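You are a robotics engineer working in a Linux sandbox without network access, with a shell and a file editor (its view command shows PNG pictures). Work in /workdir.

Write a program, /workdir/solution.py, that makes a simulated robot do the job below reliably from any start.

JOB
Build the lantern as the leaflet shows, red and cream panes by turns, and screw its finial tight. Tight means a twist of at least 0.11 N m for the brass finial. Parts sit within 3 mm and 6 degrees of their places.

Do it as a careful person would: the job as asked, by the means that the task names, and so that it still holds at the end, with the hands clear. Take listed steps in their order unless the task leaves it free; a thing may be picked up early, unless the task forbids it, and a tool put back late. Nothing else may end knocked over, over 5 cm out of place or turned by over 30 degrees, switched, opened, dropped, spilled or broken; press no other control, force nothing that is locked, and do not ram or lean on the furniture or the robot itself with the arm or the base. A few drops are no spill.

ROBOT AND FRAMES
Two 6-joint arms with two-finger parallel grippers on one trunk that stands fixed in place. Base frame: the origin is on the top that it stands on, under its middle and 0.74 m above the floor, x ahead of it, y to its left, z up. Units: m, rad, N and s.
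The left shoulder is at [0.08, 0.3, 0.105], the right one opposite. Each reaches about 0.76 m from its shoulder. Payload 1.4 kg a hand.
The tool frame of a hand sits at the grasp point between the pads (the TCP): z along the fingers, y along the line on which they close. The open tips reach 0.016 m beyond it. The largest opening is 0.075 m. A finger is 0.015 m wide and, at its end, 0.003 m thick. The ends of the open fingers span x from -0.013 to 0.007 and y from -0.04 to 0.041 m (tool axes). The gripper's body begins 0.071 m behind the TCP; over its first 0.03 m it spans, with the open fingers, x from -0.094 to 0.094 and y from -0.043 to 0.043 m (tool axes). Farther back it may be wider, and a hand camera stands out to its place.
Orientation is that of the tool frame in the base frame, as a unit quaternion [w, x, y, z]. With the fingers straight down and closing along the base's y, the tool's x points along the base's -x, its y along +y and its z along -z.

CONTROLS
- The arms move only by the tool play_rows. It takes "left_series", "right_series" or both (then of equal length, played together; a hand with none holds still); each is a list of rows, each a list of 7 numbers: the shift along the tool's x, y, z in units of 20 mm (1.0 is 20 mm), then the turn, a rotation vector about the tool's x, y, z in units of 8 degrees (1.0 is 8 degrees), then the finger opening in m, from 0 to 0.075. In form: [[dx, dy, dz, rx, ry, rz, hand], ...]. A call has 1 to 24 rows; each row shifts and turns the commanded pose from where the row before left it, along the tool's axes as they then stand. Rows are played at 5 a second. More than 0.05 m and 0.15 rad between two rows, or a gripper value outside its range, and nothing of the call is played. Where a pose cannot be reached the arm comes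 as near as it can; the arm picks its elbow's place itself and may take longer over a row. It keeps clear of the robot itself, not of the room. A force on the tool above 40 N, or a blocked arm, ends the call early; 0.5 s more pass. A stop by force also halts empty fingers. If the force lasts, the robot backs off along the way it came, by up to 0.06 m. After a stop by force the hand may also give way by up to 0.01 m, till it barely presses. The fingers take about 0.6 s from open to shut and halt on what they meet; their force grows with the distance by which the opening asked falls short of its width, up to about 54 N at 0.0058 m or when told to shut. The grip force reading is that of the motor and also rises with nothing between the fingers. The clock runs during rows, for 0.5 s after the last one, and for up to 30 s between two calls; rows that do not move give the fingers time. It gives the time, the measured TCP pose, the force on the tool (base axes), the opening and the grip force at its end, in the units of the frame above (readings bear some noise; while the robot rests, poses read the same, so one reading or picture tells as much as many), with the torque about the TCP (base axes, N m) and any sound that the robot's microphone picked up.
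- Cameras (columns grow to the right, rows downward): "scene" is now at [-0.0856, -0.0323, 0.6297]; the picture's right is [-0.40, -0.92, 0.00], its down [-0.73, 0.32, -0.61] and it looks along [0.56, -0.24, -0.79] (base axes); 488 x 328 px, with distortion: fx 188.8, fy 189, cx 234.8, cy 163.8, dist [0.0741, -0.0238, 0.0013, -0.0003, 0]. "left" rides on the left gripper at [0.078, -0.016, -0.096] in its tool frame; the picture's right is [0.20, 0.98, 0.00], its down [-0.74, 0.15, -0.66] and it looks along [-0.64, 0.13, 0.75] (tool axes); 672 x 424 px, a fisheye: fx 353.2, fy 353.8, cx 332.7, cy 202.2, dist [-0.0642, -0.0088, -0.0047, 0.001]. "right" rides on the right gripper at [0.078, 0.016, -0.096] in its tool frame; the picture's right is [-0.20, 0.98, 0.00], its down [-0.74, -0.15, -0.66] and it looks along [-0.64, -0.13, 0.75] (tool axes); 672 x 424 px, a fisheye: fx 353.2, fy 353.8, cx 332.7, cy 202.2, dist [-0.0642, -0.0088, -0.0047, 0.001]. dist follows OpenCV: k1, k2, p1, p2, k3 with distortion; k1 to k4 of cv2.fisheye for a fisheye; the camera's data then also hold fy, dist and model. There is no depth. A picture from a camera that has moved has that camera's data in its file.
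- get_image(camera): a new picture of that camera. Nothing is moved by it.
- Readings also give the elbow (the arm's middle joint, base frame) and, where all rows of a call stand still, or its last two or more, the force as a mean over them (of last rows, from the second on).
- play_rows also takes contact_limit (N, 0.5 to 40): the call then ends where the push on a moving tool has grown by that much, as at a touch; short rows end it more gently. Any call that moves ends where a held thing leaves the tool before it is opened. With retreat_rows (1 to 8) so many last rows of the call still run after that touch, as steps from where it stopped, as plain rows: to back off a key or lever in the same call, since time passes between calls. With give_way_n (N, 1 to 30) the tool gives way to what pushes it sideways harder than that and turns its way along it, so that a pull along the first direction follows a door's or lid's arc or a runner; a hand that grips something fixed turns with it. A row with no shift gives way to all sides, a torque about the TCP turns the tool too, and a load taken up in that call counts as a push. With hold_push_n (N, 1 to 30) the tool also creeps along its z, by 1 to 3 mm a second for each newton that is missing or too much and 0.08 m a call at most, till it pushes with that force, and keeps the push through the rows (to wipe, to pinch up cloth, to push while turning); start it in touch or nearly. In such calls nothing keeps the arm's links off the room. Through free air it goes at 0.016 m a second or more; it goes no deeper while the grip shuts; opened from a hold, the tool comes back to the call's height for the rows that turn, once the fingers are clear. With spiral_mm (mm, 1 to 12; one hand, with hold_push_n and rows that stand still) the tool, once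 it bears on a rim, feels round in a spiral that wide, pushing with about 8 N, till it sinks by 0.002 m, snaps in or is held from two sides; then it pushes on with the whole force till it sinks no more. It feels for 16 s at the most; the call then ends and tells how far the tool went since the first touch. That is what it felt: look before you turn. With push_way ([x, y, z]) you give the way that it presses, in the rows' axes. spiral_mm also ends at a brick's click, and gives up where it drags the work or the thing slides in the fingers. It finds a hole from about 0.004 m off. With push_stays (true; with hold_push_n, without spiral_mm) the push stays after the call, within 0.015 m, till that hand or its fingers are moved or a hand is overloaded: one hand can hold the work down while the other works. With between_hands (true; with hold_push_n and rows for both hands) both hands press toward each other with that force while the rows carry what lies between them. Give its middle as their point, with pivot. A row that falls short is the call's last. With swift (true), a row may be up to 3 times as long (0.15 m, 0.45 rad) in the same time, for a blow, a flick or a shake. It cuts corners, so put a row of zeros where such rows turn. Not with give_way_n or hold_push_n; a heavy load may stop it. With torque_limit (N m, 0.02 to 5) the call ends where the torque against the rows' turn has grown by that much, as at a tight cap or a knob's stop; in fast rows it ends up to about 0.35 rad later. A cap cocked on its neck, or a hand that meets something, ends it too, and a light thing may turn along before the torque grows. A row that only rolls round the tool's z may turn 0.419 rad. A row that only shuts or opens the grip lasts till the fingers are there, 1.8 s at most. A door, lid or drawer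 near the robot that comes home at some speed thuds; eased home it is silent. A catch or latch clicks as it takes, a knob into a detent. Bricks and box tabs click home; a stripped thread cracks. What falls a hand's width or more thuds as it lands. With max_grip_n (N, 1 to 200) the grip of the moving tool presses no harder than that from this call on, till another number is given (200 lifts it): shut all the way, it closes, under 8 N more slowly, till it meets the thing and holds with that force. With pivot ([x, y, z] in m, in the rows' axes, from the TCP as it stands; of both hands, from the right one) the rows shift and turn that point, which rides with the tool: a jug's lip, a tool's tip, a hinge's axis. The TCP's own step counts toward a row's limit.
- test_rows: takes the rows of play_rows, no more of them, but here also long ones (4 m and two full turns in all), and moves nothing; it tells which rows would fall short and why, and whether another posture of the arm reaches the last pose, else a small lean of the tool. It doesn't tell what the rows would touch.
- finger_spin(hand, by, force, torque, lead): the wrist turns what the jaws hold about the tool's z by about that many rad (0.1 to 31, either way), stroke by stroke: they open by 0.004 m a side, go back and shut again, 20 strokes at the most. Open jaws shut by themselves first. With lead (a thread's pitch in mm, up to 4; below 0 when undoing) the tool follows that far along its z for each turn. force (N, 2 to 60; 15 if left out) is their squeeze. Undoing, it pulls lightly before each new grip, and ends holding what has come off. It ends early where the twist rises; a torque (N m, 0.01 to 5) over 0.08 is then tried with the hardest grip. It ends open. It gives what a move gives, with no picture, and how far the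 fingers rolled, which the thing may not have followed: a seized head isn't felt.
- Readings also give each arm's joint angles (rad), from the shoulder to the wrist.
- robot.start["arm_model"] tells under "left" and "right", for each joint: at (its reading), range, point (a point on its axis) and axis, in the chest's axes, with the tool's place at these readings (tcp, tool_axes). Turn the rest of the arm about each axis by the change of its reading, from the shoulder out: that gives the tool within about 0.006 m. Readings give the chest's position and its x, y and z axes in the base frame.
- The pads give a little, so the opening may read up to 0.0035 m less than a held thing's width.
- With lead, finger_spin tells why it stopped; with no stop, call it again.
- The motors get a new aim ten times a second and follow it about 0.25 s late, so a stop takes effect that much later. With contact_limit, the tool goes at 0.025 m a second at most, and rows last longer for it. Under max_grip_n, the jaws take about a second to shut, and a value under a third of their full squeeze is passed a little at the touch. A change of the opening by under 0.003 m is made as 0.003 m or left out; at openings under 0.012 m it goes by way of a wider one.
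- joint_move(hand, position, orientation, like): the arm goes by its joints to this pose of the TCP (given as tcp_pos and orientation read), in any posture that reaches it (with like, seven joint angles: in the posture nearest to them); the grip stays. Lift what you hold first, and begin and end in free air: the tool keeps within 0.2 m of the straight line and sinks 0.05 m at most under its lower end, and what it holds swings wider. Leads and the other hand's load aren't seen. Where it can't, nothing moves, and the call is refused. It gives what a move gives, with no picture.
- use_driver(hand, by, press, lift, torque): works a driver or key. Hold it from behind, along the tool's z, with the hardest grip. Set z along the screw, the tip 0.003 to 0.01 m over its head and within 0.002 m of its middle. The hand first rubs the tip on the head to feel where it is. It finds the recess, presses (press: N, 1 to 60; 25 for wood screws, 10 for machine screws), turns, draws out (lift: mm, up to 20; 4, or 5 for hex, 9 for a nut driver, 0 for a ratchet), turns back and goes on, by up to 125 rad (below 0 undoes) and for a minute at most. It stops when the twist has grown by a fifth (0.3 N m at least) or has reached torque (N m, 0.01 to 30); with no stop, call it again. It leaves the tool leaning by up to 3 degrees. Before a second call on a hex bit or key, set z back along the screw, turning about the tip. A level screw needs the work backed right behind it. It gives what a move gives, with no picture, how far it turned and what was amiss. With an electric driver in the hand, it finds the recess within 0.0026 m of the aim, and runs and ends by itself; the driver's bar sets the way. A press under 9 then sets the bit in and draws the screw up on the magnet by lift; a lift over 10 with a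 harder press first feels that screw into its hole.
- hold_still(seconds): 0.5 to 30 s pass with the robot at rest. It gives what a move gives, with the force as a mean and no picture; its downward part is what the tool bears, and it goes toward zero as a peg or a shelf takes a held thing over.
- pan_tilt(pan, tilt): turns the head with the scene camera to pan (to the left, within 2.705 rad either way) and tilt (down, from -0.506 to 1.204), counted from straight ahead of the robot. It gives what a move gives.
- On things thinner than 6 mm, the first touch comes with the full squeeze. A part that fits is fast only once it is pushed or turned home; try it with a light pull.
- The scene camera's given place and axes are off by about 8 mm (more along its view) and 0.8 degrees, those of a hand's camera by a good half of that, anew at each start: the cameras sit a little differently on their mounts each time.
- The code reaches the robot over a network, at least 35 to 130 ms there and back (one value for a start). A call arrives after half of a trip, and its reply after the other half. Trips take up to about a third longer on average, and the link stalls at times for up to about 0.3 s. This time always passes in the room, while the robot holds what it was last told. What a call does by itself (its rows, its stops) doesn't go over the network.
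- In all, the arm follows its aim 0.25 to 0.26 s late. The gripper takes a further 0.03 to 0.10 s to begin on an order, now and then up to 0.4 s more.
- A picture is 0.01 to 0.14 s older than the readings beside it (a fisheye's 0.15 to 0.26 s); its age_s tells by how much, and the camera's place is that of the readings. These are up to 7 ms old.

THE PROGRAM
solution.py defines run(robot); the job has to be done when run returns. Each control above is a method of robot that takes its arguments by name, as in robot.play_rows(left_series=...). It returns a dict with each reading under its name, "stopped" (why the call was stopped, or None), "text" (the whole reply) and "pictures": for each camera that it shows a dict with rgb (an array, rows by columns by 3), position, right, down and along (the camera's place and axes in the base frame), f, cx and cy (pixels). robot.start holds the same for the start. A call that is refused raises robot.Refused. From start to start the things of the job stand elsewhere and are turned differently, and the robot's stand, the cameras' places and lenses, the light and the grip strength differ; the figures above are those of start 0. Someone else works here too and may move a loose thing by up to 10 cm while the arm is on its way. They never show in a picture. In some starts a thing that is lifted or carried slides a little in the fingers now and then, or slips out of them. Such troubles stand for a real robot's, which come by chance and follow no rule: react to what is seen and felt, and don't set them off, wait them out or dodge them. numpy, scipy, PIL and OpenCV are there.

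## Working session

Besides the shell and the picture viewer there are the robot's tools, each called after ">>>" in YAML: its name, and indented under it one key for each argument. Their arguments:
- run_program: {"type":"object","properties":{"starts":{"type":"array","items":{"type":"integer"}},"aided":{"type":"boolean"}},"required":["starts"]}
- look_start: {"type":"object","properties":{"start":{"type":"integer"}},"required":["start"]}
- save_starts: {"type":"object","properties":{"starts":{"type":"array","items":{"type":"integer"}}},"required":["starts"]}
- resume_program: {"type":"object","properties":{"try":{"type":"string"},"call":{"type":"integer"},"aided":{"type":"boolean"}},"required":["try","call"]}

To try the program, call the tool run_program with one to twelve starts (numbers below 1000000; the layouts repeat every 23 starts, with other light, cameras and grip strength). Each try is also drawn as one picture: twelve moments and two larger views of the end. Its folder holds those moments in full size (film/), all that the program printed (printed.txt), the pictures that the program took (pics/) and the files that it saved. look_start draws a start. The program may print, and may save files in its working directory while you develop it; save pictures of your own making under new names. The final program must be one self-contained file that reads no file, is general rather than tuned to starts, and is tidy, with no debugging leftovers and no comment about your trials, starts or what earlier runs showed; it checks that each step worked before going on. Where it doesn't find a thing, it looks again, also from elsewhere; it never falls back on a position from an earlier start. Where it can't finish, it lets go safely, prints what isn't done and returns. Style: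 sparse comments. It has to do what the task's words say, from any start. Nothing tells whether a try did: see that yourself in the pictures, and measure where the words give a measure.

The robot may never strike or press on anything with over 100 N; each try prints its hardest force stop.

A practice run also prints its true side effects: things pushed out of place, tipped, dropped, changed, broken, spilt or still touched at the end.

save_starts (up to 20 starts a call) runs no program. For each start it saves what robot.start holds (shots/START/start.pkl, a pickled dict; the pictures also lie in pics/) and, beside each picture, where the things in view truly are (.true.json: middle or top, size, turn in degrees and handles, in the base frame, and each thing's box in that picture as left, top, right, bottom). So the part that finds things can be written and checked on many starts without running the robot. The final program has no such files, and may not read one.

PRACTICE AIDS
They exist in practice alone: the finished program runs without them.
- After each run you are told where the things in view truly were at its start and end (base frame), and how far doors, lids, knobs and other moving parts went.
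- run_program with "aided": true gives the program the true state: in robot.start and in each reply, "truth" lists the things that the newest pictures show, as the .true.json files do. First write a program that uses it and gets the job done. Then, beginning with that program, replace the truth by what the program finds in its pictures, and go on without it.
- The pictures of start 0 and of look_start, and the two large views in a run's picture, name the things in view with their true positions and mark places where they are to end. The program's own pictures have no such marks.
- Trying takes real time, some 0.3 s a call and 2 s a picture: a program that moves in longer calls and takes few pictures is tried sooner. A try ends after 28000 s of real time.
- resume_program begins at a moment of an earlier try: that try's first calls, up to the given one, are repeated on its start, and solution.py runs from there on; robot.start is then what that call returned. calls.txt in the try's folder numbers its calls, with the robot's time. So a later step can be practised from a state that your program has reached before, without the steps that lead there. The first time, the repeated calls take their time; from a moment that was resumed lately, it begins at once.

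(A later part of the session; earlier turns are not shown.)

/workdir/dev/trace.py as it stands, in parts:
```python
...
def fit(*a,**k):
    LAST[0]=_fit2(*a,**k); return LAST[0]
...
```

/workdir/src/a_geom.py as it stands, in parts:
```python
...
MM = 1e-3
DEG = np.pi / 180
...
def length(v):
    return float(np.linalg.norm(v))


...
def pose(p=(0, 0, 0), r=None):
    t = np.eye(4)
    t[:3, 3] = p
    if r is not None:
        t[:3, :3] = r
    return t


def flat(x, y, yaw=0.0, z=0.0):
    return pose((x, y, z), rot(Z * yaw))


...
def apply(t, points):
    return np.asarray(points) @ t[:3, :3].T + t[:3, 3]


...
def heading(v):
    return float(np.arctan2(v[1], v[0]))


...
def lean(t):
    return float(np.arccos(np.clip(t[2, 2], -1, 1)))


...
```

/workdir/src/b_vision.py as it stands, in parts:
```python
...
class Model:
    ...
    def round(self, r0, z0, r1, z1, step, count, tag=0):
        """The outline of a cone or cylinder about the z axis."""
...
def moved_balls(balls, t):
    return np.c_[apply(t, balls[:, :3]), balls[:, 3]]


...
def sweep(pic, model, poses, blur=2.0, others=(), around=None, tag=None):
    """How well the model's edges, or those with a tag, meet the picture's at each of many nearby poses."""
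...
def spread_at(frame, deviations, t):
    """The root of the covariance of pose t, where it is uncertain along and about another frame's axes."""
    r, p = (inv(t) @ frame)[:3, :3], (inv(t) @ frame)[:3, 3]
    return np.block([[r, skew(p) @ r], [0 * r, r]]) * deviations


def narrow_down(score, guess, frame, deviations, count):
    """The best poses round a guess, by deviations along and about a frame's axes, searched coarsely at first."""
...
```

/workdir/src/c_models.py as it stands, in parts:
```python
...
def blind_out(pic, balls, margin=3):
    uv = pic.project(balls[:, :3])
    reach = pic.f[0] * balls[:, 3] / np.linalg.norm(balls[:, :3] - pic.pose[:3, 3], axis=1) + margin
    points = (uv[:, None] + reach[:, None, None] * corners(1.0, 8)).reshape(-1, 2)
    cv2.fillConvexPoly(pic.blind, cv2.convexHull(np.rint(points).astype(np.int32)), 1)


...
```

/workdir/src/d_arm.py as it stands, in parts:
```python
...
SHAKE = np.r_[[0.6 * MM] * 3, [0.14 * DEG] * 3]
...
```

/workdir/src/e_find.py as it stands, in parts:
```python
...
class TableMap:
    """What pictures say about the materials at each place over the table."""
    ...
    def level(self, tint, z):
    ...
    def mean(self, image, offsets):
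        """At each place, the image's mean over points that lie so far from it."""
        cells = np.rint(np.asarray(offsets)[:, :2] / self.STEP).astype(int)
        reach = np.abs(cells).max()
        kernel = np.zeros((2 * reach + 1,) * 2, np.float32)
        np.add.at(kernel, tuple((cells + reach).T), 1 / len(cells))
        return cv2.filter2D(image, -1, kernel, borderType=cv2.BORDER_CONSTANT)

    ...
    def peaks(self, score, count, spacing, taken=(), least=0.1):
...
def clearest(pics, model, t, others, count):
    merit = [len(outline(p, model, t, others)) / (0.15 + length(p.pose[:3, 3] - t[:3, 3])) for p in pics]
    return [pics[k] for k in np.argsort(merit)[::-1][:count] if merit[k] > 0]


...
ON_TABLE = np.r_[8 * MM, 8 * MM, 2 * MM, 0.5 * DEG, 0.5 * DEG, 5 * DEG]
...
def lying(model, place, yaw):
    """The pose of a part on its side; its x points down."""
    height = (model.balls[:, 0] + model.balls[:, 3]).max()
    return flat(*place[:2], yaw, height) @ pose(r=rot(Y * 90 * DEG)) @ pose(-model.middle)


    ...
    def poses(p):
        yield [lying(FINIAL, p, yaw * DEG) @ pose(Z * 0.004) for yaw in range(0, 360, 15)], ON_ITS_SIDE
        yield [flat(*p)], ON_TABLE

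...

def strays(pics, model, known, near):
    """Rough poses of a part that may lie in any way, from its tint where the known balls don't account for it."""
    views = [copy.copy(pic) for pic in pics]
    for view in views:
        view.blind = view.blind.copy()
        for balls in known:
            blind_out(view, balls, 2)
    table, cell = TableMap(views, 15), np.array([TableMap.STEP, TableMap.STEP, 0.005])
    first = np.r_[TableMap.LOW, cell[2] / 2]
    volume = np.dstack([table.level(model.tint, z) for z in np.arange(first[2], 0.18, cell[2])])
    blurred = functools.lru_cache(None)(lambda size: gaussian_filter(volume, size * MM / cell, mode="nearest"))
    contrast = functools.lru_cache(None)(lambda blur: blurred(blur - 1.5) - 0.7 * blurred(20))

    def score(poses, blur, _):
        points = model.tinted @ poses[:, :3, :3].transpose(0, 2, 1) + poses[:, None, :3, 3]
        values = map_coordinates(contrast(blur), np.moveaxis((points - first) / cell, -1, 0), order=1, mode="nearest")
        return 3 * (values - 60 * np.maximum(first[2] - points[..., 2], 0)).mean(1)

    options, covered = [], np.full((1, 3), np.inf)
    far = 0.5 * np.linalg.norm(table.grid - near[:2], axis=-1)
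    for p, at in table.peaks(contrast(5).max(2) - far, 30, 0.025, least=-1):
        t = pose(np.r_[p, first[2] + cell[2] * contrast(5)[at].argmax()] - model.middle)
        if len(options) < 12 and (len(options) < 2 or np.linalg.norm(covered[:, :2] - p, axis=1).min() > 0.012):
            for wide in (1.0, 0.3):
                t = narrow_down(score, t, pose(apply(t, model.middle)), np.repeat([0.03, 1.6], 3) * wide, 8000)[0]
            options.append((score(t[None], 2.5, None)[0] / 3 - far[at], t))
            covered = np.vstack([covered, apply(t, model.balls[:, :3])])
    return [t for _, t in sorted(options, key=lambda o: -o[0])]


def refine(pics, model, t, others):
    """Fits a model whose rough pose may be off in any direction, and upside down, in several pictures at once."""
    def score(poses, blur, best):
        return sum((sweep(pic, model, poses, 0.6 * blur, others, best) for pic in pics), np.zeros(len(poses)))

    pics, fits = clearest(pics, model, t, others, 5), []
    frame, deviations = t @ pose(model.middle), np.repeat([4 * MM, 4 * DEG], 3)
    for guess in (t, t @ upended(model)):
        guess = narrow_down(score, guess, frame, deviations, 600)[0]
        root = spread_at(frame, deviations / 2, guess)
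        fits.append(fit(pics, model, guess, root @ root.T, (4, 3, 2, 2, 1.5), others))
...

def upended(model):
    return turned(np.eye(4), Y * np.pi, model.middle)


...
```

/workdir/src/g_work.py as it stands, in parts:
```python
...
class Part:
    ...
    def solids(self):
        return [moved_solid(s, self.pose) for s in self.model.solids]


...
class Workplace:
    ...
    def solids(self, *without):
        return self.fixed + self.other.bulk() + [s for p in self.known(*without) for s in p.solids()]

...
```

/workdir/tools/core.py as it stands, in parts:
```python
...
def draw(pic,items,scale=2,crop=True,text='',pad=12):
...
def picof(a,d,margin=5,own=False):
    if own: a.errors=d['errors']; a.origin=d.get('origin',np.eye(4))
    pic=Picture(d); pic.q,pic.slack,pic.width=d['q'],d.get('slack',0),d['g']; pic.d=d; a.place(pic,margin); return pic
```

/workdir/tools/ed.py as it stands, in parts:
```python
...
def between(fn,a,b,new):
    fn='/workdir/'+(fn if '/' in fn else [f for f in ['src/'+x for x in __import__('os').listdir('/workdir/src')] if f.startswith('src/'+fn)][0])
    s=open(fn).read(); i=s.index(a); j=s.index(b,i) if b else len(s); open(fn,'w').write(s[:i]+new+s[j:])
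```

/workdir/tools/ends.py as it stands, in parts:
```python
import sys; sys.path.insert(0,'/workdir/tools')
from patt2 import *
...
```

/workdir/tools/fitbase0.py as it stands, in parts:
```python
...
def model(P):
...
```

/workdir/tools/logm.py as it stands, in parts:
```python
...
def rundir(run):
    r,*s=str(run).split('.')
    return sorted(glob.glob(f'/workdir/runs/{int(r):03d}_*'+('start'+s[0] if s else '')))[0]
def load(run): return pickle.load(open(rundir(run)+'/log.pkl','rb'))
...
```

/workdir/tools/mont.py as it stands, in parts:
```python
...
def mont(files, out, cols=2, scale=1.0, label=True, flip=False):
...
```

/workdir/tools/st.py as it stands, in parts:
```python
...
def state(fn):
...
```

```bash
cd /workdir; sed -n 112,275p runs/043_start2/trace.txt | cut -c1-170; cd tools; cat > t1.py <<'E'
from st import *
L=load('043.2'); w=state('/workdir/runs/043_start2/state_c745.pkl'); a=w.arm
pics=[picof(a,d,6,own=True) for d in L[196:209]]
for d in L[196:209]: print([ (t['centre'],t['yaw'],t['tilt']) for t in d['truth'] if 'pane' in t['name'] and t['centre'][2]<.03])
mont([draw(p,[],1,False,str(196+i)) for i,p in enumerate(pics)],'/workdir/view/a.png',4,.7)
E
python3 t1.py
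```

```text
  rack 66 [-0.4 -0.7  0.2 -0.2 -0.   0. ] 0.77/357
  taken  0.0041 54.9
 PUT t452 c332
! DROP at row 3 of 24
   [put pane 458.5]
  DONE the pane is not where it was no truth
! Lost('the pane is not where it was') t460 c336 < work:2520 build_frame:2325 fill:2269 install:2253 put:2156 _dbring:2754 bring:2100 travel:1571 check_grip:1578
* regain t460 c336
  locate base  [ 2.6  1.3 -0.1  0.3 -0.2  0.2] None true-est [-15.1 -11.1   0.1] tilt 0/0.5
  locate roof  [ 0.5  1.4  1.1  0.2 -0.1 -0. ] None true-est [-9.4 -9.9 -1.1] tilt 0/0.3
  locate finial  [-0.   1.  -3.6  0.   0.   0. ] None no truth
  scour pane 67 79
   refine 13 [ 113.7 -514.2  232.3] -> [ 116.9 -516.   213.8] lean 1.4 0.28/175
   refine 13 [ 184.2 -470.4   62.8] -> [ 190.8 -477.7   53.9] lean 40.8 0.12/589
   refine 13 [ 182.7 -469.6   64. ] -> [ 193.  -462.7   58.2] lean 37.6 0.13/591
   refine 13 [ 213.8 -519.4    6.4] -> [ 214.  -519.4    4. ] lean 89.7 0.41/504
   refine 13 [ 183.4 -475.2   60.6] -> [ 182.5 -469.6   59.7] lean 42.9 0.11/602
   refine 13 [ 183.5 -471.1   63.6] -> [ 181.  -479.4   51.6] lean 40.4 0.13/624
   refine 17 [ 214.  -519.4    4. ] -> [ 213.9 -522.7    5.2] lean 89.3 0.43/536
  locate pane  [  7.9  14.6 -64.4  59.7  85.6 -70.6] None true-est [-16.9  -5.3  -2.2] tilt 90/89.3
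TAKE pane [ 287.6 -375.5] tilt 15 h 0.114 w 5 lean 0 t539 c373
  rack 84 [ 0.6  1.3  0.2 -0.  -0.1  0.3] 0.80/397
  rack 85 [ 0.1  0.1  0.1  0.1 -0.  -0.1] 0.80/331
  taken  0.0041 55.0
 PUT t563 c384
  lantern 86 [-2.1 -1.9  0.2 -0.5  0.  -0.3] 0.70/699 true-est [-13.8  -8.7  -0.1]
   foot 86 -0.7
  lantern 87 [-0.2 -0.3 -0.   0.  -0.  -0.1] 0.70/544 true-est [-13.7  -8.4  -0.1]
  lower [ 1.1 -0.2 16.7] -> [ 0.8  0.2 11.7] False F 3.8 t593 c410
  lower [ 0.3 -0.8 17.1] -> [-0.3 -0.2  7.5] True F 0.3 t603 c422
  lower [-0.3  0.3  0.7] -> [-0.   0.1  0.7] False F 2.6 t608 c426
  lantern 88 [ 0.4  0.1 -0.1 -0.   0.1  0. ] 0.73/580 true-est [-14.1  -8.6   0. ]
  DONE  true-est [-12.4  -9.1  -0. ] tilt 0/0.1
TAKE pane [ 333.2 -373.8] tilt 15 h 0.114 w 5 lean 0 t621 c432
  rack 89 [-0.2 -1.   0.  -0.1  0.  -0.3] 0.75/369
  rack 90 [-0.4 -0.1  0.  -0.1  0.1  0.1] 0.74/344
  taken  0.0041 54.6
 PUT t644 c443
  lantern 91 [-0.6  1.8  0.4  0.  -0.1  0.4] 0.74/555 true-est [-12.9 -10.1  -0.4]
   foot 91 -0.2
  lantern 92 [ 0.1 -1.4  0.3 -0.  -0.  -0.1] 0.76/503 true-est [-13.4  -8.8  -0.6]
  lower [-0.4 -1.1 16.3] -> [-0.4  0.9  7.6] True F -0.4 t666 c462
  lower [ 0.3  1.2 -0.3] -> [-0.6  0.9  0.7] False F 3.1 t671 c466
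  lantern 93 [ 0.4  0.3 -0.4  0.   0.  -0. ] 0.74/542 true-est [-13.7  -9.2  -0.2]
  DONE  true-est [-15.7  -8.5  -0.2] tilt 1/0.1
TAKE pane [ 239.2 -461.7] tilt 64 h 0.120 w 52 lean 89 t684 c472
  see 94 [-2.4  0.5 -2.6 -0.3 -0.9  0. ] 0.75/68 true-est [-18.6  -7.4  -5.6] tilt 90/88.4
  see 95 [ 0.1 -0.3 -0.2 -0.1 -0.  -0. ] 0.67/66 true-est [-18.6  -7.6  -5.6] tilt 90/88.4
  taken  0.0514 16.2
 SET [ 171.8 -134.2    0. ] lean 0 yaw 26 t706 c483
  set  true-est [ -9.1 -11.4  24.5] tilt 5/5.6 t751 c517
TAKE pane [ 177.  -140.3] tilt 15 h 0.114 w 5 lean 6 t751 c517
  see 97 [ 5.3 -3.7 -0.1  0.1 -2.6 -1.6] 0.24/131 true-est [ -7.9 -11.1   2.3] tilt 0/6.1
  taken the pane is not where it was 0.0326 0.1
! Lost('the pane is not where it was') t767 c519 < work:2520 build_frame:2325 fill:2269 install:2252 fetch:2219 take:1968 approach:1959 see:1914
* regain t767 c519
  locate base  [-0.7 -1.1 -0.5 -0.2  0.2  0. ] None true-est [-13.5  -7.9   0.3] tilt 0/0.2
  locate roof  [ 0.8 -0.  -0.1 -0.1 -0.   0.1] None true-est [-10.1 -10.2  -1.1] tilt 0/0.2
  locate finial  [-0.8  0.5  0.2  0.1  0.  -0. ] None no truth
  scour pane 98 110
   refine 13 [ 182.9 -138.3   65.3] -> [ 182.2 -141.1   65.3] lean 0.4 0.65/425
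   refine 13 [ 182.4 -139.5   66. ] -> [ 182.2 -141.1   65.3] lean 0.4 0.65/425
   refine 13 [ 182.3 -138.6   65.2] -> [ 182.2 -141.1   65.3] lean 0.4 0.65/425
   refine 13 [ 182.7 -139.8   65.8] -> [ 182.2 -141.1   65.3] lean 0.4 0.65/425
   refine 13 [ 182.5 -138.9   65.7] -> [ 182.2 -141.1   65.3] lean 0.4 0.65/425
   refine 13 [ 182.6 -139.    65.5] -> [ 182.2 -141.1   65.3] lean 0.4 0.65/425
   refine 17 [ 182.2 -141.1   65.3] -> [ 182.1 -140.4   65.4] lean 0.4 0.36/583
   refine 17 [ 182.2 -141.1   65.3] -> [ 182.3 -140.2   66.1] lean 0.8 0.35/582
   refine 17 [ 182.2 -141.1   65.3] -> [ 182.3 -140.7   65.3] lean 0.7 0.38/584
  locate pane the pane is not where it was [0. 0. 0. 0. 0. 0.] None true-est [ -4.1 -13.4   2.5] tilt 0/5.6
! Lost('the pane is not where it was') t880 c575 < regain:2513 locate:1727 scour:1718
* regain t880 c575
  locate base  [ 2.8  1.7  0.9  0.6 -0.4 -0. ] None true-est [-15.5 -10.3  -0.6] tilt 0/0.5
  locate roof  [-0.1 -0.2  0.8  0.4  0.  -0.2] None true-est [-10.2  -9.8  -1.9] tilt 0/0.6
  locate finial  [ 0.7 -2.5  0.4 -0.1  0.  -0. ] None no truth
  scour pane 123 135
   refine 13 [ 182.4 -141.9   68.8] -> [ 182.6 -142.4   68.5] lean 0.1 0.53/497
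   refine 13 [ 182.4 -142.4   68.9] -> [ 182.6 -142.5   68.6] lean 0.1 0.53/497
   refine 13 [ 182.2 -142.2   68.3] -> [ 182.6 -142.4   68.5] lean 0.1 0.53/497
   refine 13 [ 182.  -142.4   68.7] -> [ 182.6 -142.4   68.5] lean 0.1 0.53/497
   refine 13 [ 182.4 -141.5   67.4] -> [ 182.6 -142.4   68.5] lean 0.0 0.53/497
   refine 13 [ 275.7 -202.7  284.3] -> [ 284.7 -194.8  276.4] lean 20.9 0.12/86
   refine 17 [ 182.6 -142.4   68.5] -> [ 182.6 -140.4   64.4] lean 0.5 0.36/560
   refine 17 [ 182.6 -142.4   68.5] -> [ 182.4 -140.4   64.4] lean 0.7 0.32/587
   refine 17 [ 182.6 -142.4   68.5] -> [ 182.5 -140.4   65. ] lean 1.2 0.35/587
  locate pane the pane is not where it was [0. 0. 0. 0. 0. 0.] None true-est [ -4.1 -13.4   2.5] tilt 0/5.6
! Lost('the pane is not where it was') t994 c630 < regain:2513 locate:1727 scour:1718
* regain t994 c630
  locate base  [-3.5 -2.  -0.6 -0.7  0.4 -0.1] None true-est [-12.9  -7.4  -0. ] tilt 0/0.3
  locate roof  [ 0.4  0.1 -0.7 -0.2  0.   0.1] None true-est [-10.5 -10.2  -1.2] tilt 0/0.3
  locate finial  [ 0.8  1.7  0.1 -0.  -0.  -0. ] None no truth
  scour pane 148 160
   refine 13 [ 182.4 -140.8   66. ] -> [ 181.8 -142.6   65.7] lean 0.3 0.53/498
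   refine 13 [ 182.4 -141.1   68.1] -> [ 181.9 -142.4   67.5] lean 0.9 0.52/499
   refine 13 [ 182.3 -142.9   67.7] -> [ 181.9 -142.4   67.6] lean 0.8 0.52/499
   refine 13 [ 182.5 -141.9   67.4] -> [ 181.9 -142.4   67.6] lean 0.8 0.52/499
   refine 13 [ 182.6 -141.5   66. ] -> [ 181.9 -142.4   67.5] lean 0.9 0.52/499
   refine 13 [ 131.4 -208.   230.5] -> [ 139.  -212.   224.7] lean 7.6 0.10/187
   refine 17 [ 181.8 -142.6   65.7] -> [ 182.5 -140.5   65.2] lean 0.3 0.41/616
   refine 17 [ 181.9 -142.4   67.5] -> [ 181.7 -139.1   66.3] lean 1.1 0.39/588
   refine 17 [ 181.9 -142.4   67.6] -> [ 182.1 -140.1   66.2] lean 0.2 0.42/588
  locate pane the pane is not where it was [0. 0. 0. 0. 0. 0.] None true-est [ -4.1 -13.4   2.5] tilt 0/5.6
! Lost('the pane is not where it was') t1102 c684 < regain:2513 locate:1727 scour:1718
* regain t1102 c684
  locate base  [ 0.6  0.4  0.4  0.  -0.2  0. ] None true-est [-13.3  -7.9  -0.4] tilt 0/0.3
  locate roof  [-1.  -0.4 -0.7  0.   0.1  0.1] None true-est [-9.8 -9.5 -0.5] tilt 0/0.4
  locate finial  [ 0.   1.4 -2.1 -0.  -0.  -0. ] None no truth
  scour pane 173 185
   refine 13 [ 181.8 -142.9   68.5] -> [ 182.5 -142.5   66.6] lean 0.5 0.56/496
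   refine 13 [ 181.3 -142.8   68.8] -> [ 182.5 -142.5   66.6] lean 0.5 0.57/496
   refine 13 [ 181.2 -143.2   68.9] -> [ 182.5 -142.5   66.6] lean 0.5 0.57/496
   refine 13 [ 181.5 -143.1   69.2] -> [ 182.5 -142.5   66.6] lean 0.5 0.56/496
   refine 13 [ 181.2 -143.2   69.3] -> [ 182.5 -142.4   66.6] lean 0.5 0.56/496
   refine 13 [ 264.2 -206.7  216.5] -> [ 269.4 -209.2  214.6] lean 1.7 0.20/284
   refine 17 [ 182.5 -142.5   66.6] -> [ 181.9 -140.5   65.5] lean 0.1 0.40/598
   refine 17 [ 182.5 -142.5   66.6] -> [ 182.  -140.4   65.2] lean 0.2 0.45/597
  locate pane  [  4.5  -2.3   2.    0.2  -8.9 177.9] None true-est [-12.   -7.6  -0.1] tilt 0/0.2
TAKE pane [ 182.  -140.2] tilt 15 h 0.114 w 5 lean 0 t1197 c730
  see 194 [ 0.3 -0.2 -0.4 -0.  -0.1  0.8] 0.77/105 true-est [-11.8  -7.7   0.4] tilt 0/0.2
  see 195 [-0.2 -0.8  0.1 -0.1  0.2  0.2] 0.65/128 true-est [-11.5  -8.3   0.3] tilt 0/0.3
  taken  0.0041 54.9
 PUT t1224 c741
! DROP at row 4 of 8
   [put pane 1228.0]
  DONE the pane is not where it was no truth
! Lost('the pane is not where it was') t1230 c745 < work:2520 build_frame:2325 fill:2269 install:2253 put:2156 _dbring:2754 bring:2100 travel:1571 check_grip:1578
* regain t1230 c745
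  locate base  [-0.1  1.1 -0.   0.3  0.   0.1] None true-est [-12.9  -8.8  -0.3] tilt 0/0.0
  locate roof  [-0.3  0.5  0.5 -0.1 -0.1  0.1] None true-est [-9.2 -9.9 -1. ] tilt 0/0.3
  locate finial  [ 0.3 -2.   2.7  0.  -0.1 -0. ] None no truth
  scour pane 196 208
   refine 13 [108.  -97.9 247.3] -> [109.8 -96.3 246.2] lean 1.9 0.21/117
   refine 13 [ 285.6 -198.7  229.1] -> [ 283.  -203.9  222.5] lean 10.8 0.15/265
   refine 13 [ 284.  -198.3  220.8] -> [ 281.2 -198.5  201.5] lean 6.7 0.14/342
   refine 13 [ 150.5 -154.3   22.2] -> [ 151.  -158.5   18. ] lean 90.2 0.34/423
   refine 13 [ 154.8 -157.5   26.2] -> [ 150.9 -158.1   18.9] lean 90.3 0.31/403
   refine 13 [ 155.4 -158.4   26.7] -> [ 151.  -158.4   18.6] lean 90.2 0.34/423
   refine 17 [ 151.  -158.5   18. ] -> [ 149.6 -159.3   15.6] lean 89.8 0.26/537
   refine 17 [ 151.  -158.4   18.6] -> [ 150.4 -160.    13.9] lean 88.7 0.25/542
   refine 17 [ 150.9 -158.1   18.9] -> [ 150.5 -159.5   13.4] lean 91.1 0.23/542
  locate pane the pane is not where it was [0. 0. 0. 0. 0. 0.] None no truth
! Lost('the pane is not where it was') t1346 c800 < regain:2513 locate:1727 scour:1718
* regain t1346 c800
  locate base  [ 0.7 -0.9 -0.6 -0.2  0.1 -0.1] None true-est [-13.9  -8.3   0.2] tilt 0/0.2
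  locate roof  [ 0.4  0.1 -0.2 -0.1  0.1  0. ] None true-est [ -9.6 -10.3  -0.8] tilt 0/0.2
  locate finial  [ 0.6  0.9 -0.1 -0.1 -0.   0. ] None no truth
  scour pane 221 233
   refine 13 [143.2 -95.3 241.2] -> [151.5 -90.2 233.9] lean 12.1 0.26/65
   refine 13 [143.3 -95.2 249.3] -> [ 146.4 -102.9  244.2] lean 13.4 0.30/64
   refine 13 [ 158.4 -117.7  234.7] -> [ 157.5 -103.6  223.4] lean 10.6 0.24/82
   refine 13 [143.  -95.1 249.3] -> [144.1 -98.1 240.1] lean 10.4 0.21/67
   refine 13 [144.  -94.4 241.3] -> [147.4 -95.2 236.8] lean 12.4 0.26/65
   refine 13 [143.  -95.8 254.8] -> [147.1 -97.9 244.1] lean 13.4 0.27/66
  locate pane the pane is not where it was [0. 0. 0. 0. 0. 0.] None no truth
! Lost('the pane is not where it was') t1390 c829 < regain:2513 locate:1727 scour:1718
* regain t1390 c829
  locate base  [ 1.7  1.4  0.4  0.5 -0.3  0. ] None true-est [-15.  -10.   -0.1] tilt 0/0.4
  locate roof  [-0.4  0.1 -0.   0.3  0.1 -0. ] None true-est [ -9.3 -10.1  -0.8] tilt 0/0.4
  locate finial  [ 0.4 -3.6  2.2 -0.1  0.  -0. ] None no truth
  scour pane 234 246
   refine 13 [122.  -98.1 238.5] -> [121.7 -97.2 228.4] lean 2.5 0.21/127
   refine 13 [123.  -98.2 264.7] -> [119.2 -88.5 260.9] lean 4.1 0.48/75
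   refine 13 [122.7 -98.1 247.6] -> [121.5 -92.6 244.4] lean 8.6 0.28/86
   refine 13 [ 149.9 -157.7   19.5] -> [ 149.9 -159.7   13.8] lean 90.6 0.35/400
[([0.137, -0.169, 0.003], -114.0, 90)]
[([0.137, -0.169, 0.003], -114.0, 90)]
[([0.137, -0.169, 0.003], -114.0, 90)]
[([0.137, -0.169, 0.003], -114.0, 90)]
[([0.137, -0.169, 0.003], -114.0, 90)]
[([0.137, -0.169, 0.003], -114.0, 90)]
[([0.137, -0.169, 0.003], -114.0, 90)]
[([0.137, -0.169, 0.003], -114.0, 90)]
[([0.137, -0.169, 0.003], -114.0, 90)]
[([0.137, -0.169, 0.003], -114.0, 90)]
[([0.137, -0.169, 0.003], -114.0, 90)]
[([0.137, -0.169, 0.003], -114.0, 90)]
[([0.137, -0.169, 0.003], -114.0, 90)]
```

View /workdir/view/a.png

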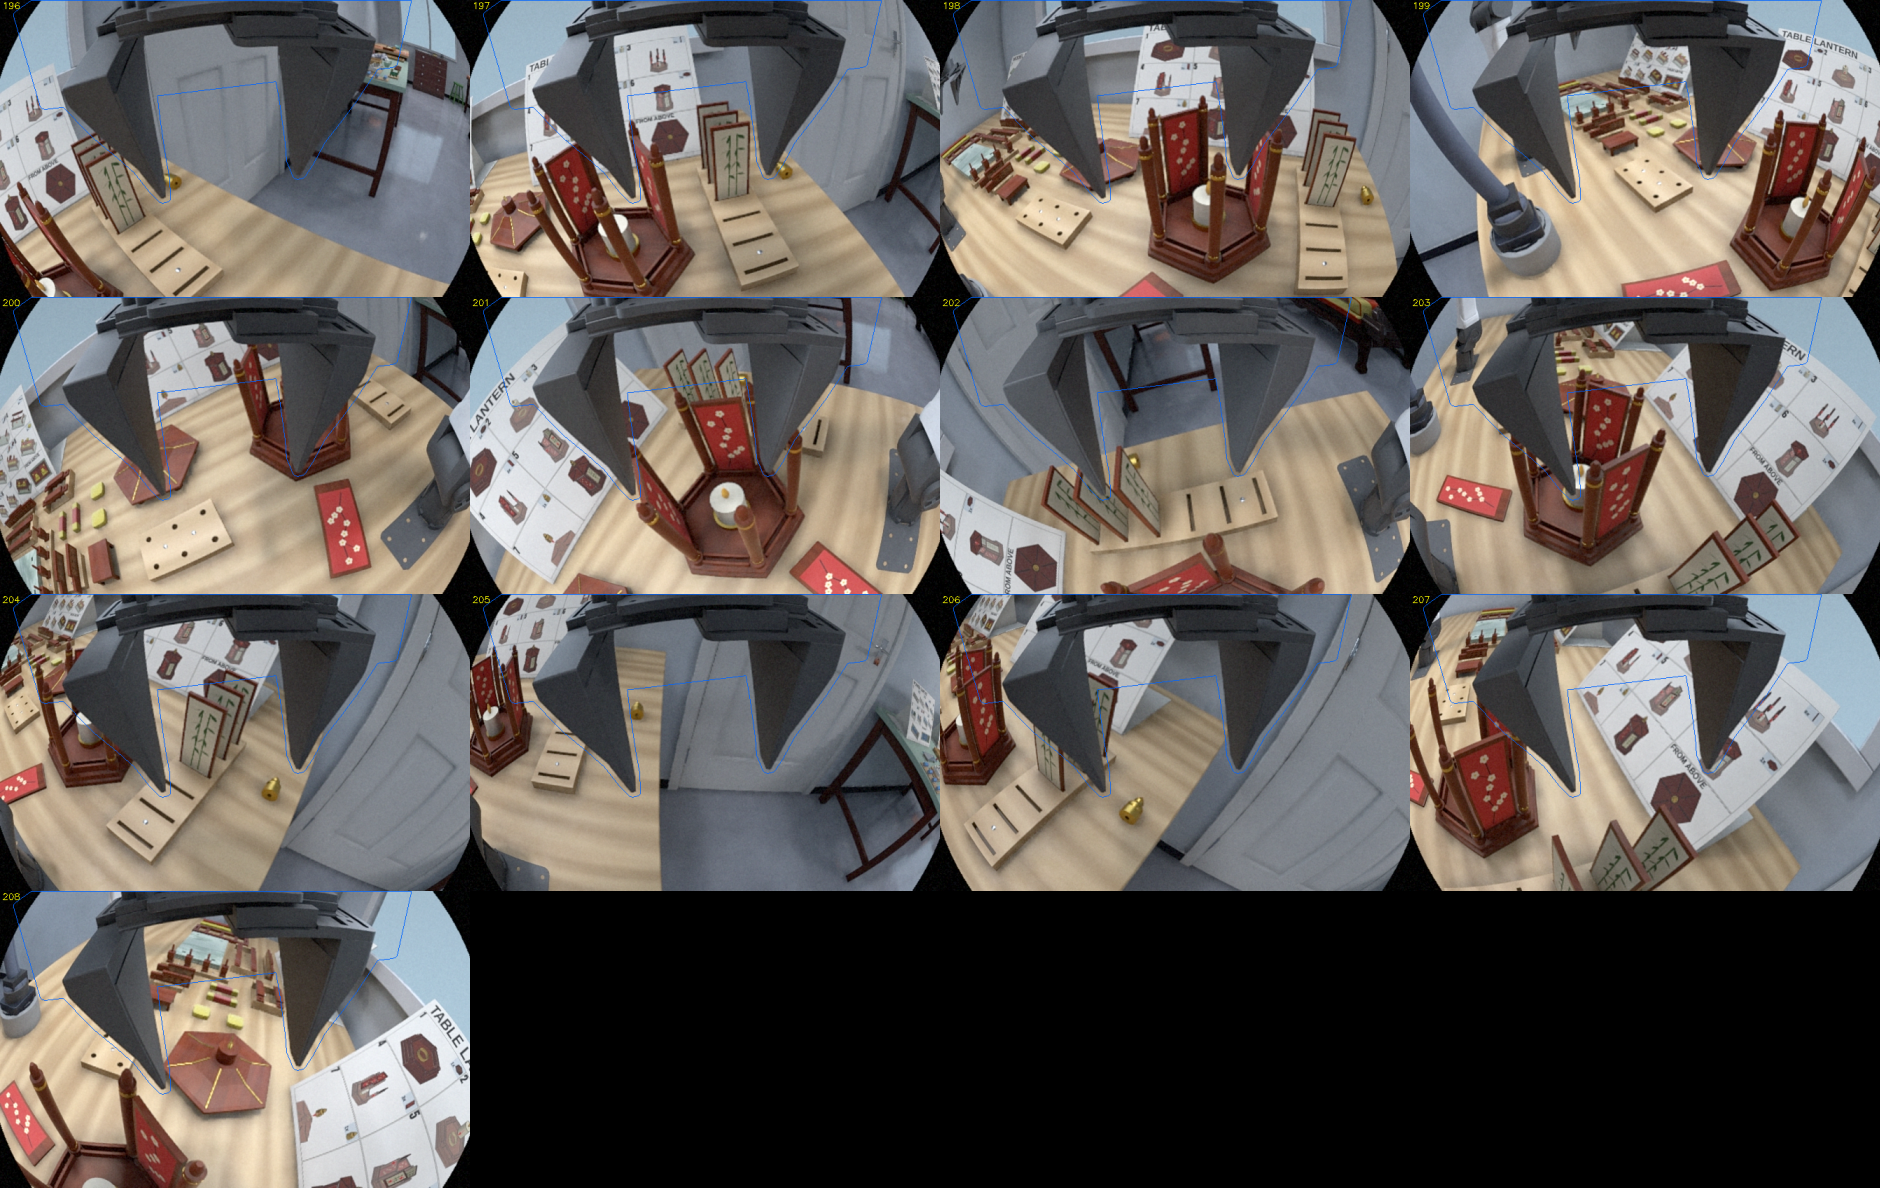

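```bash
cd /workdir; cat src/d_arm*
```

```text
# ---------------------------------------------------------------- the arm

class Trouble(Exception):
    """A step did not come off."""


CAMERA = {"right": pose((0.0783, 0.0162, -0.0965), rot([-0.5155, -0.632, 1.6894])),
          "left": pose((0.0783, -0.0162, -0.0965), rot([-0.5994, -0.4882, 1.3036]))}

# What differs from the readings, with its usual value and its spread.
OFFSETS, MOUNT, STAND, BACKLASH, SAG = slice(0, 6), slice(6, 12), slice(12, 15), slice(15, 21), slice(21, 25)
USUAL = np.r_[np.zeros(15), np.array([0.12, 0.05, 0.02, 0.05, 0.07, 0.12, 1.3, -1.4, 4.7, 3.8]) * DEG]
SPREAD = np.r_[0.05 * DEG, [2.5 * DEG] * 5, [5 * MM] * 3, [0.7 * DEG] * 3, 2 * MM, [1.2 * DEG] * 2,
               [0.06 * DEG] * 6, [0.8 * DEG] * 4]
STIFFNESS = np.array([80.0, 80.0, 80.0, 10.0, 10.0, 10.0])
SHAKE = np.r_[[0.6 * MM] * 3, [0.14 * DEG] * 3]
OPEN = 0.075


def jacobian(side, q, point=None):
    t, points, axes = chain(side, q)
    return np.vstack([np.cross(axes, (t[:3, 3] if point is None else point) - points).T, axes.T])


def leeway(q):
    """How far motor angles stay within their ranges; a stretched elbow leaves the wrist less pitch."""
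    bend = max(q[2] - 14 * DEG, 0.1)
    return min((q - JOINT_RANGE[:, 0]).min(), (JOINT_RANGE[:, 1] - q).min(), JOINT_RANGE[3, 1] - 0.028 / bend - q[3])


class Arm:
    """One arm, with the difference between its motors' readings and its true pose."""

    def __init__(self, robot, side):
        self.robot, self.side = robot, side
        self.errors, self.origin, self.doubt = USUAL.copy(), np.eye(4), 0.04
        self.slack = np.zeros(6)
        self.q = None
        self.read(robot.start)
        self.aim = None
        self.opening, self.load = OPEN, 0.0

    def read(self, reply):
        get = lambda name: np.array(reply[f"{self.side}_{name}"], float)
        self.pass_through(get("joint angles")[[0, 1, 3, 4, 5, 6]])
        self.reply = reply
        self.force, self.torque = get("contact_force"), get("torque")
        self.width = float(get("gripper_width"))

    def pass_through(self, q):
        if self.q is not None:
            self.slack = np.clip(self.slack - (q - self.q) / (0.15 * DEG), -1, 1)
        self.q = q

    def links(self, q, slack=0.0, errors=None, levers=None):
        errors = self.errors if errors is None else errors
        levers = jacobian(self.side, q)[2] if levers is None else levers
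        return q + errors[OFFSETS] + errors[BACKLASH] * slack - np.r_[0, errors[SAG], 0] * levers

    def stand(self, errors=None):
        z, roll, pitch = (self.errors if errors is None else errors)[STAND]
        return self.origin @ pose(Z * z, rot([roll, pitch, 0.0]))

    def tool_at(self, q, slack=0.0, errors=None, levers=None):
        return self.stand(errors) @ forward(self.side, self.links(q, slack, errors, levers))

    def mount(self, errors=None):
        return nudged(CAMERA[self.side], (self.errors if errors is None else errors)[MOUNT])

    @property
    def tool(self):
        return self.tool_at(self.q, self.slack)

    def motors(self, tool):
        """Motor angles for a true tool pose, and how far they stay within their ranges."""
        links, room = inverse(self.side, inv(self.stand()) @ tool)
        q = 2 * links - self.links(links)
        return q, min(room + 0.1, leeway(q))

    def bulk(self):
        """Boxes around the arm's links and its hand."""
        t, p, _ = chain(self.side, self.links(self.q))
        t, p, spread = self.stand() @ t, apply(self.stand(), p), self.width / 2 + 0.027
        boxes = [((-0.094, -0.045, -0.2), (0.102, 0.045, -0.06), t), ((-0.094, -spread, -0.06), (0.007, spread, -0.03), t),
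                 ((-0.05, 0.011 - spread, -0.03), (0.007, spread - 0.011, 0.016), t)]
        boxes += [((-0.048, -0.048, -0.04), (0.048, 0.048, length(b - a) + 0.04), pose(a, rot(swing(Z, b - a))))
                  for a, b in zip(p[1:], p[2:5])]
        return [box_solid(np.subtract(low, self.doubt), np.add(high, self.doubt), t) for low, high, t in boxes]

    def picture(self, margin=4):
        pic = Picture(self.robot.get_image(camera=self.side)["pictures"][self.side])
        pic.q, pic.slack, pic.width = self.q, self.slack, self.width
        self.place(pic, margin)
        return pic

    def place(self, pic, margin=4):
        pic.tool = self.tool_at(pic.q, pic.slack)
        pic.pose = pic.tool @ self.mount()
        blind_out_hand(pic, pic.tool, pic.width, margin)

    def friction(self, q):
        """How far each command lies from its joint at ease, and how far beyond that it must go to move it."""
        levers = jacobian(self.side, q)[2]
        return (levers * (np.array([0, 0.5, 0.9, 0, 3.7, 0]) * DEG + self.load / STIFFNESS),
                np.maximum([0.36, 0.35, 0.95, 0.8, 0.66, 0.8], np.abs(levers) * [0, 3.7, 0, 7.5, 0, 0]) * DEG)

    def sync(self):
        """Makes the commanded pose known again."""
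        q = np.clip(self.q + self.friction(self.q)[0], JOINT_RANGE[:, 0] + 0.01, JOINT_RANGE[:, 1] - 0.01)
        t = forward(self.side, q)
        x, y, z, w = Rotation.from_matrix(t[:3, :3]).as_quat()
        self.read(self.robot.joint_move(hand=self.side, position=t[:3, 3].tolist(), orientation=[w, x, y, z],
                                        like=np.insert(q, 2, 0.0).tolist()))
        self.aim = q

    def play(self, aims, pace=1.0, rest=3, **options):
        """Leads the command through motor angles, in rows as long as the pace allows."""
        if self.aim is None:
            self.sync()
        rows, q, last = [], self.aim, forward(self.side, self.aim)
        for aim in aims:
            aim = np.clip(aim, JOINT_RANGE[:, 0] + 0.002, JOINT_RANGE[:, 1] - 0.002)
            marks = [forward(self.side, q + (aim - q) * k / 4) for k in range(5)]
            steps = np.array([gap(a, b) for a, b in zip(marks, marks[1:])]) * 4
            count = int(np.ceil(max(np.linalg.norm(steps[:, :3], axis=1).max() / 0.04,
                                    np.linalg.norm(steps[:, 3:], axis=1).max() / 0.135, 1e-6) / pace))
            for k in range(count):
                t = forward(self.side, q + (aim - q) * (k + 1) / count)
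                d = gap(last, t)
                rows.append([*(d[:3] / 0.02), *(d[3:] / (8 * DEG)), self.opening])
                last = t
            q = aim
        rows += [[0.0] * 6 + [self.opening]] * rest
        self.aim = q
        for k in range(0, len(rows), 24):
            series = {f"{self.side}_series": [[float(v) for v in row] for row in rows[k:k + 24]]}
            self.read(self.robot.play_rows(**series, **options))
            if self.reply["stopped"] or "out of reach" in self.reply["text"]:
                self.aim = None
                return False
        return True

    def lead(self, path):
        """Commands that make the sticky joints follow motor angles."""
        aims, last, side = [], self.q, np.zeros(6)
        for q in path:
            moves = np.abs(q - last) > 0.08 * DEG
            side = np.where(moves, np.sign(q - last), side)
            last = np.where(moves, q, last)
            ease, band = self.friction(q)
            aims.append(q + ease + side * band)
        return aims

    def follow(self, path, pace=1.0, **options):
        if self.aim is None:
            self.sync()
        aims = self.lead(path)
        for q in path[:-1]:
            self.pass_through(q)
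        return self.play(aims, pace, **options)

    def slide(self, tool, step=0.01, **options):
        """Goes to a tool pose in a straight line."""
        return self.follow([self.motors(t)[0] for t in between(self.tool, tool, step)], **options)

    def inch(self, step):
        """Urges some joints on by a little, and leaves the others at ease."""
        if self.aim is None:
            self.sync()
        ease, band = self.friction(self.q)
        way = np.sign(step)
        lag = np.maximum((self.aim - self.q - ease) * way, 0.72 * band)
        return self.play([self.q + ease + way * (lag + 0.05 * DEG) + 0.7 * step], rest=0)

    def settle(self, tool, near=0.25 * DEG, tries=8):
        """Brings each joint near its angle for a tool pose."""
        goal = inverse(self.side, inv(self.stand()) @ tool)[0]
        for _ in range(tries):
            miss = goal - self.links(self.q, self.slack)
            miss[np.abs(miss) < near * np.array([0.6, 1.4, 1.6, 1, 1, 1])] = 0
            if not miss.any() or not self.inch(miss):
                return

    def arc(self, place):
        """The way that the shoulder alone moves a place, for each metre of height."""
        way = jacobian(self.side, self.q, place)[:3, 1]
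        return way / min(way[2], -0.08) * [1, 1, 0] + Z

    def steer(self, tip, goal, near, tries=14):
        """Brings a point of the tool near a goal: across the fingers, along them, and in height."""
        across = unit(self.tool[:3, 1] * [1, 1, 0])
        axes = np.array([across, np.cross(Z, across)])
        axes = np.vstack([axes - np.outer(axes @ self.arc(goal), Z), Z]) / np.asarray(near)[:, None]
        joints, last, before = [0, 1, 3], 0.0, self.tool
        for _ in range(tries):
            if length(gap(before, self.tool)[3:]) > 2.8 * DEG:
                raise Trouble("something is in the hand's way")
            place = apply(self.tool, tip)
            miss = axes @ (goal - place)
            if max(length(miss[:2]), abs(miss[2])) < 1:
                return True
            levers = axes @ jacobian(self.side, self.q, place)[:3]
            if last * np.linalg.solve(levers[:, joints], miss)[2] < 0:
                joints[2] = 5 - joints[2]
            wanted = np.linalg.solve(levers[:, joints], miss)
            step = np.zeros(6)
            step[joints] = wanted * (np.linalg.norm(levers[:, joints] * wanted, axis=0) > 0.55)
            last = step[joints[2]] or last
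            if not self.inch(step):
                break
        return False

    def lower(self, tip, height):
        """Lets a point of the tool down lightly by the shoulder alone; false where something bears it first."""
        stalls = 0
        while apply(self.tool, tip)[2] > height:
            before = apply(self.tool, tip)[2]
            ease, band = self.friction(self.q)
            ease[1] += 1.45 * band[1] + (0.15 + 0.2 * stalls) * DEG
            moved = self.play([self.q + ease], rest=0) and before - apply(self.tool, tip)[2] > 0.0004
            stalls = 0 if moved else stalls + 1
            if stalls == 4 or stalls >= 2 and self.force[2] > 2.2:
                return False
        return True

    def relax(self):
        self.play([self.q + self.friction(self.q)[0]], rest=0)

    def grip(self, opening, **options):
        self.opening = opening
        self.play([], **options)
        return self.width


def between(a, b, step):
    d = gap(a, b)
    count = int(np.ceil(max(length(d[:3]), 0.15 * length(d[3:]), 1e-6) / step))
    return [nudged(a, d * (k + 1) / count) for k in range(count)]


def calibrate(arm, sightings, fingers):
    """Fits the arm's errors to lists of (picture, fit), one for each thing that lies flat on the table."""
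    sights = [(k, p, jacobian(arm.side, p.q)[2], inv(p.pose) @ same_turn(f.pose, seen[0][1].pose),
               np.linalg.inv(np.linalg.cholesky(np.linalg.inv(f.info / 4 + np.eye(6)) + np.diag(SHAKE ** 2))))
              for k, seen in enumerate(sightings) for p, f in seen]
    count = len(USUAL)

    def misses(x):
        errors, places = x[:count], [flat(*v) for v in x[count:].reshape(-1, 3)]
        mount = arm.mount(errors)
        rows = [weight @ gap(inv(arm.tool_at(p.q, p.slack, errors, levers) @ mount) @ places[k], seen)
                for k, p, levers, seen, weight in sights]
        rows = [r / (1 + r @ r / 16) ** 0.25 for r in rows]
        rows += [gap(mount, seen) / np.r_[[1.0 * MM] * 3, [0.6 * DEG] * 3] for seen in fingers]
        return np.concatenate(rows + [(errors - USUAL) / SPREAD])

    places = [np.r_[seen[0][1].pose[:2, 3], heading(seen[0][1].pose[:3, 0])] for seen in sightings]
    x = least_squares(misses, np.concatenate([arm.errors] + places), ftol=1e-3,
                      x_scale=np.r_[SPREAD, np.full(3 * len(places), 0.02)]).x
    arm.errors, arm.doubt = x[:count], 0.0
    return [flat(*v) for v in x[count:].reshape(-1, 3)]
```

```bash
cd /workdir; cp -r src src_043; cat tools/ed.py; cat > /tmp/e1.py <<'E'
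import sys; sys.path.insert(0,'/workdir/tools')
from ed import *
between('e_','def strays(','def upended(','''def strays(pics, model, known, near):
    """Rough poses of a part that may lie in any way, from its tint where the known balls don't account for it."""
    views = [copy.copy(pic) for pic in pics]
    for view in views:
        view.blind = view.blind.copy()
        for balls in known:
            blind_out(view, balls, 2)
    table, cell = TableMap(views, 15), np.array([TableMap.STEP, TableMap.STEP, 0.005])
    first = np.r_[TableMap.LOW, cell[2] / 2]
    volume = np.dstack([table.level(model.tint, z) for z in np.arange(first[2], 0.16, cell[2])])
    blurred = functools.lru_cache(None)(lambda size: gaussian_filter(volume, size * MM / cell, mode="nearest"))
    contrast = functools.lru_cache(None)(lambda blur: blurred(blur - 1.5) - 0.7 * blurred(20))

    def score(poses, blur, _):
        points = model.tinted @ poses[:, :3, :3].transpose(0, 2, 1) + poses[:, None, :3, 3]
        values = map_coordinates(contrast(blur), np.moveaxis((points - first) / cell, -1, 0), order=1, mode="nearest")
        z = points[..., 2]
        return 3 * (values - 60 * np.maximum(first[2] - z, 0) - 20 * np.maximum(z - 0.16, 0)).mean(1) - 12 * z.min(1)

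    options, covered = [], np.full((1, 3), np.inf)
    far = 0.5 * np.linalg.norm(table.grid - near[:2], axis=-1)
    low = lambda: contrast(5) - 1.5 * cell[2] * np.arange(volume.shape[2])
    for p, at in table.peaks(low().max(2) - far, 30, 0.025, least=-1):
        t = pose(np.r_[p, first[2] + cell[2] * low()[at].argmax()] - model.middle)
        if len(options) < 12 and (len(options) < 2 or np.linalg.norm(covered[:, :2] - p, axis=1).min() > 0.012):
            for wide in (1.0, 0.3):
                t = narrow_down(score, t, pose(apply(t, model.middle)), np.repeat([0.03, 1.6], 3) * wide, 8000)[0]
            options.append((score(t[None], 2.5, None)[0] / 3 - far[at], t))
            covered = np.vstack([covered, apply(t, model.balls[:, :3])])
    distinct = []
    for _, t in sorted(options, key=lambda o: -o[0]):
        if all(length(apply(t - other, model.middle)) > 0.012 for other in distinct):
            distinct.append(t)
    return distinct


def at_rest(model, t):
    """The pose on the table that is most like another, upright or lying."""
    middle = apply(t, model.middle)
    return flat(*middle[:2], heading(t[:3, 0])) if abs(t[2, 2]) > 0.8 else lying(model, middle, heading(t[:3, 2]))


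def refine(pics, model, t, others):
    """Fits a model whose rough pose may be off in any way, in several pictures at once; gives the match and the pose."""
    def score(poses, blur, best):
        return sum((sweep(pic, model, poses, 0.6 * blur, others, best) for pic in pics), np.zeros(len(poses)))

    pics, options = clearest(pics, model, t, others, 5), []
    for rough, deviations, bonus in ((t, np.repeat([4 * MM, 4 * DEG], 3), 0.0), (at_rest(model, t), ON_TABLE * 0.6, 0.05)):
        frame = pose(apply(rough, model.middle))
        for guess in (rough, rough @ upended(model)):
            guess = narrow_down(score, guess, frame, deviations, 600)[0]
            root = spread_at(frame, deviations / 2, guess)
            best = fit(pics, model, guess, root @ root.T, (4, 3, 2, 2, 1.5), others).pose
            root = spread_at(frame, 1.5 * SHAKE, best)
            fits = [fit(pic, model, best, root @ root.T, (3, 2, 2, 1.5), others) for pic in pics]
            match = sum(f.match * f.seen for f in fits) / (sum(f.seen for f in fits) + 25)
            options.append((match + bonus + 0.03 * best[2, 2], best))
    return max(options, key=lambda o: o[0])


''')
E
python3 /tmp/e1.py; grep -n "^def apply" -A4 src/a_geom.py; cd tools; cat > stray2.py <<'E'
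from st import *
import time
CASES=[('043.2','c336',67,'pane'),('043.2','c519',98,'pane'),('043.2','c745',196,'pane'),('043.2','c800',221,'pane'),('043.2','c829',234,'pane'),('040.17','c614',91,'pane')]
if len(sys.argv)>1: CASES=[CASES[int(k)] for k in sys.argv[1:]]
for run,st,i,name in CASES:
    w=state(rundir(run)+'/state_%s.pkl'%st); L=load(run); a=w.arm
    pics=[picof(a,d,6,own=True) for d in L[i:i+13]]; a.q=pics[-1].q
    c=[p for p in w.parts if p.name==name and p.host is None]; part=c[0] if c else w.panes[2]; t0=time.time()
    known=[moved_balls(p.model.balls,p.pose) for p in w.parts if p is not part]
    ts=strays(pics,part.model,known,part.pose[:3,3]); print(run,st,len(ts),'%.1fs'%(time.time()-t0))
    for t in ts[:5]:
        t0=time.time(); m,p=refine(pics,part.model,t,w.solids(part))
        print('  ',(apply(t,part.model.middle)*1e3).round(1),round(lean(t)/DEG),'->',(apply(p,part.model.middle)*1e3).round(1),round(lean(p)/DEG,1),p[2,:3].round(3),'%.2f'%m,'%.1fs'%(time.time()-t0))
E
python3 stray2.py
```

```text
def sub(fn,a,b,n=1):
    fn='/workdir/'+(fn if '/' in fn else [f for f in ['src/'+x for x in __import__('os').listdir('/workdir/src')] if f.startswith('src/'+fn)][0])
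    s=open(fn).read(); assert s.count(a)>=1,(fn,a); assert n==0 or s.count(a)==1,('many',fn,a); open(fn,'w').write(s.replace(a,b))
def between(fn,a,b,new):
    fn='/workdir/'+(fn if '/' in fn else [f for f in ['src/'+x for x in __import__('os').listdir('/workdir/src')] if f.startswith('src/'+fn)][0])
    s=open(fn).read(); i=s.index(a); j=s.index(b,i) if b else len(s); open(fn,'w').write(s[:i]+new+s[j:])
66:def apply(t, points):
67-    return np.asarray(points) @ t[:3, :3].T + t[:3, 3]
68-
69-
70-def shifted(t, d):
043.2 c336 5 8.6s
   [ 180.1 -486.7   53.3] 43 -> [ 183.2 -487.5   42.9] 55.8 [-0.441  0.7    0.562] 0.20 2.0s
   [ 212.3 -514.5   12.6] 98 -> [ 213.3 -519.3    3.8] 89.8 [-1.     0.007  0.004] 0.73 1.8s
   [ 187.3 -473.6   56.8] 146 -> [ 206.4 -475.9   65.7] 0.3 [ 0.005 -0.     1.   ] 0.27 1.9s
   [ 569.5 -290.7   45. ] 118 -> [ 580.8 -281.6   40.1] 50.0 [ 0.305 -0.703  0.642] 0.27 1.2s
   [ 577.  -217.6   37.7] 115 -> [ 576.4 -216.1   38.3] 65.0 [ 0.727 -0.541  0.422] 0.19 0.3s
043.2 c519 3 7.4s
   [ 182.5 -139.7   64.5] 179 -> [ 182.2 -141.1   65.5] 0.4 [ 0.003 -0.005  1.   ] 0.86 1.6s
   [ 200.1 -105.    59.1] 141 -> [197.6 -96.5  69.8] 43.3 [-0.409 -0.55   0.728] 0.22 1.6s
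   [ 566.3 -303.4   42.1] 126 -> [ 586.3 -306.2    3.9] 89.8 [ 1.    -0.006  0.003] 0.20 1.2s
043.2 c745 7 7.2s
   [ 155.2 -157.2   25.5] 80 -> [ 149.7 -163.2    2.6] 89.9 [-1.     0.003  0.001] 0.86 1.7s
   [ 155.6 -175.1   55.3] 33 -> [ 160.1 -174.    46.3] 42.3 [ 0.565 -0.366  0.739] 0.17 1.7s
   [ 217.5 -172.2   59.6] 30 -> [ 211.7 -170.4   63.6] 0.2 [-0.001 -0.004  1.   ] 0.15 1.9s
   [236.9 143.9  52.1] 135 -> [239.1 153.3  52.6] 45.5 [-0.576  0.419  0.701] 0.28 0.8s
   [ 566.2 -309.    44.7] 119 -> [ 584.5 -312.5    3.5] 90.1 [-1.     0.005 -0.001] 0.28 1.3s
043.2 c800 4 8.5s
   [ 155.4 -166.4   56.8] 35 -> [ 160.7 -171.5   46.6] 33.0 [-0.395 -0.375  0.838] 0.16 1.3s
   [ 569.4 -308.6   44. ] 126 -> [ 588.2 -311.7   44.2] 55.2 [-0.373 -0.731  0.571] 0.28 1.3s
   [ 593.1 -153.9   37.5] 114 -> [ 589.5 -168.3    0. ] 90.1 [ 1.     0.002 -0.001] 0.16 0.9s
   [ 382.8 -299.4   64.2] 156 -> [ 390.3 -287.2   69.6] 0.2 [-0.002 -0.002  1.   ] 0.16 2.1s
043.2 c829 7 8.7s
   [ 154.2 -157.2   23.6] 82 -> [ 149.5 -162.2    1.8] 89.8 [-1.    -0.004  0.003] 0.87 2.0s
   [ 208.8 -187.9   58.3] 39 -> [ 199.3 -184.7    3. ] 90.1 [ 1.     0.002 -0.002] 0.47 1.8s
   [ 149.5 -172.1   54.8] 37 -> [ 147.5 -164.5    2. ] 90.4 [-1.     0.001 -0.008] 0.18 1.9s
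   [238.8 138.8  49.7] 134 -> [240.  137.1  36.1] 44.5 [ 0.57  -0.408  0.714] 0.25 0.9s
   [ 562.  -301.9   47.5] 121 -> [ 556.7 -310.7   53.3] 114.2 [ 0.231 -0.882 -0.41 ] 0.12 1.3s
040.17 c614 4 7.6s
   [ 245.2 -345.1   18.1] 85 -> [ 244.2 -345.4   19.8] 89.7 [ 1.    -0.004  0.005] 0.69 1.7s
   [ 239.1 -355.5   32.4] 72 -> [ 239.4 -353.6    7.2] 90.4 [ 1.     0.001 -0.007] 0.53 1.7s
   [ 555.  -255.4   45.8] 131 -> [ 569.6 -258.8    4.5] 90.0 [-1.     0.002  0.   ] 0.33 1.4s
   [ 559.4 -242.6   46.6] 122 -> [ 569.9 -244.2    4.1] 90.0 [-1.     0.004  0.   ] 0.32 1.5s
```

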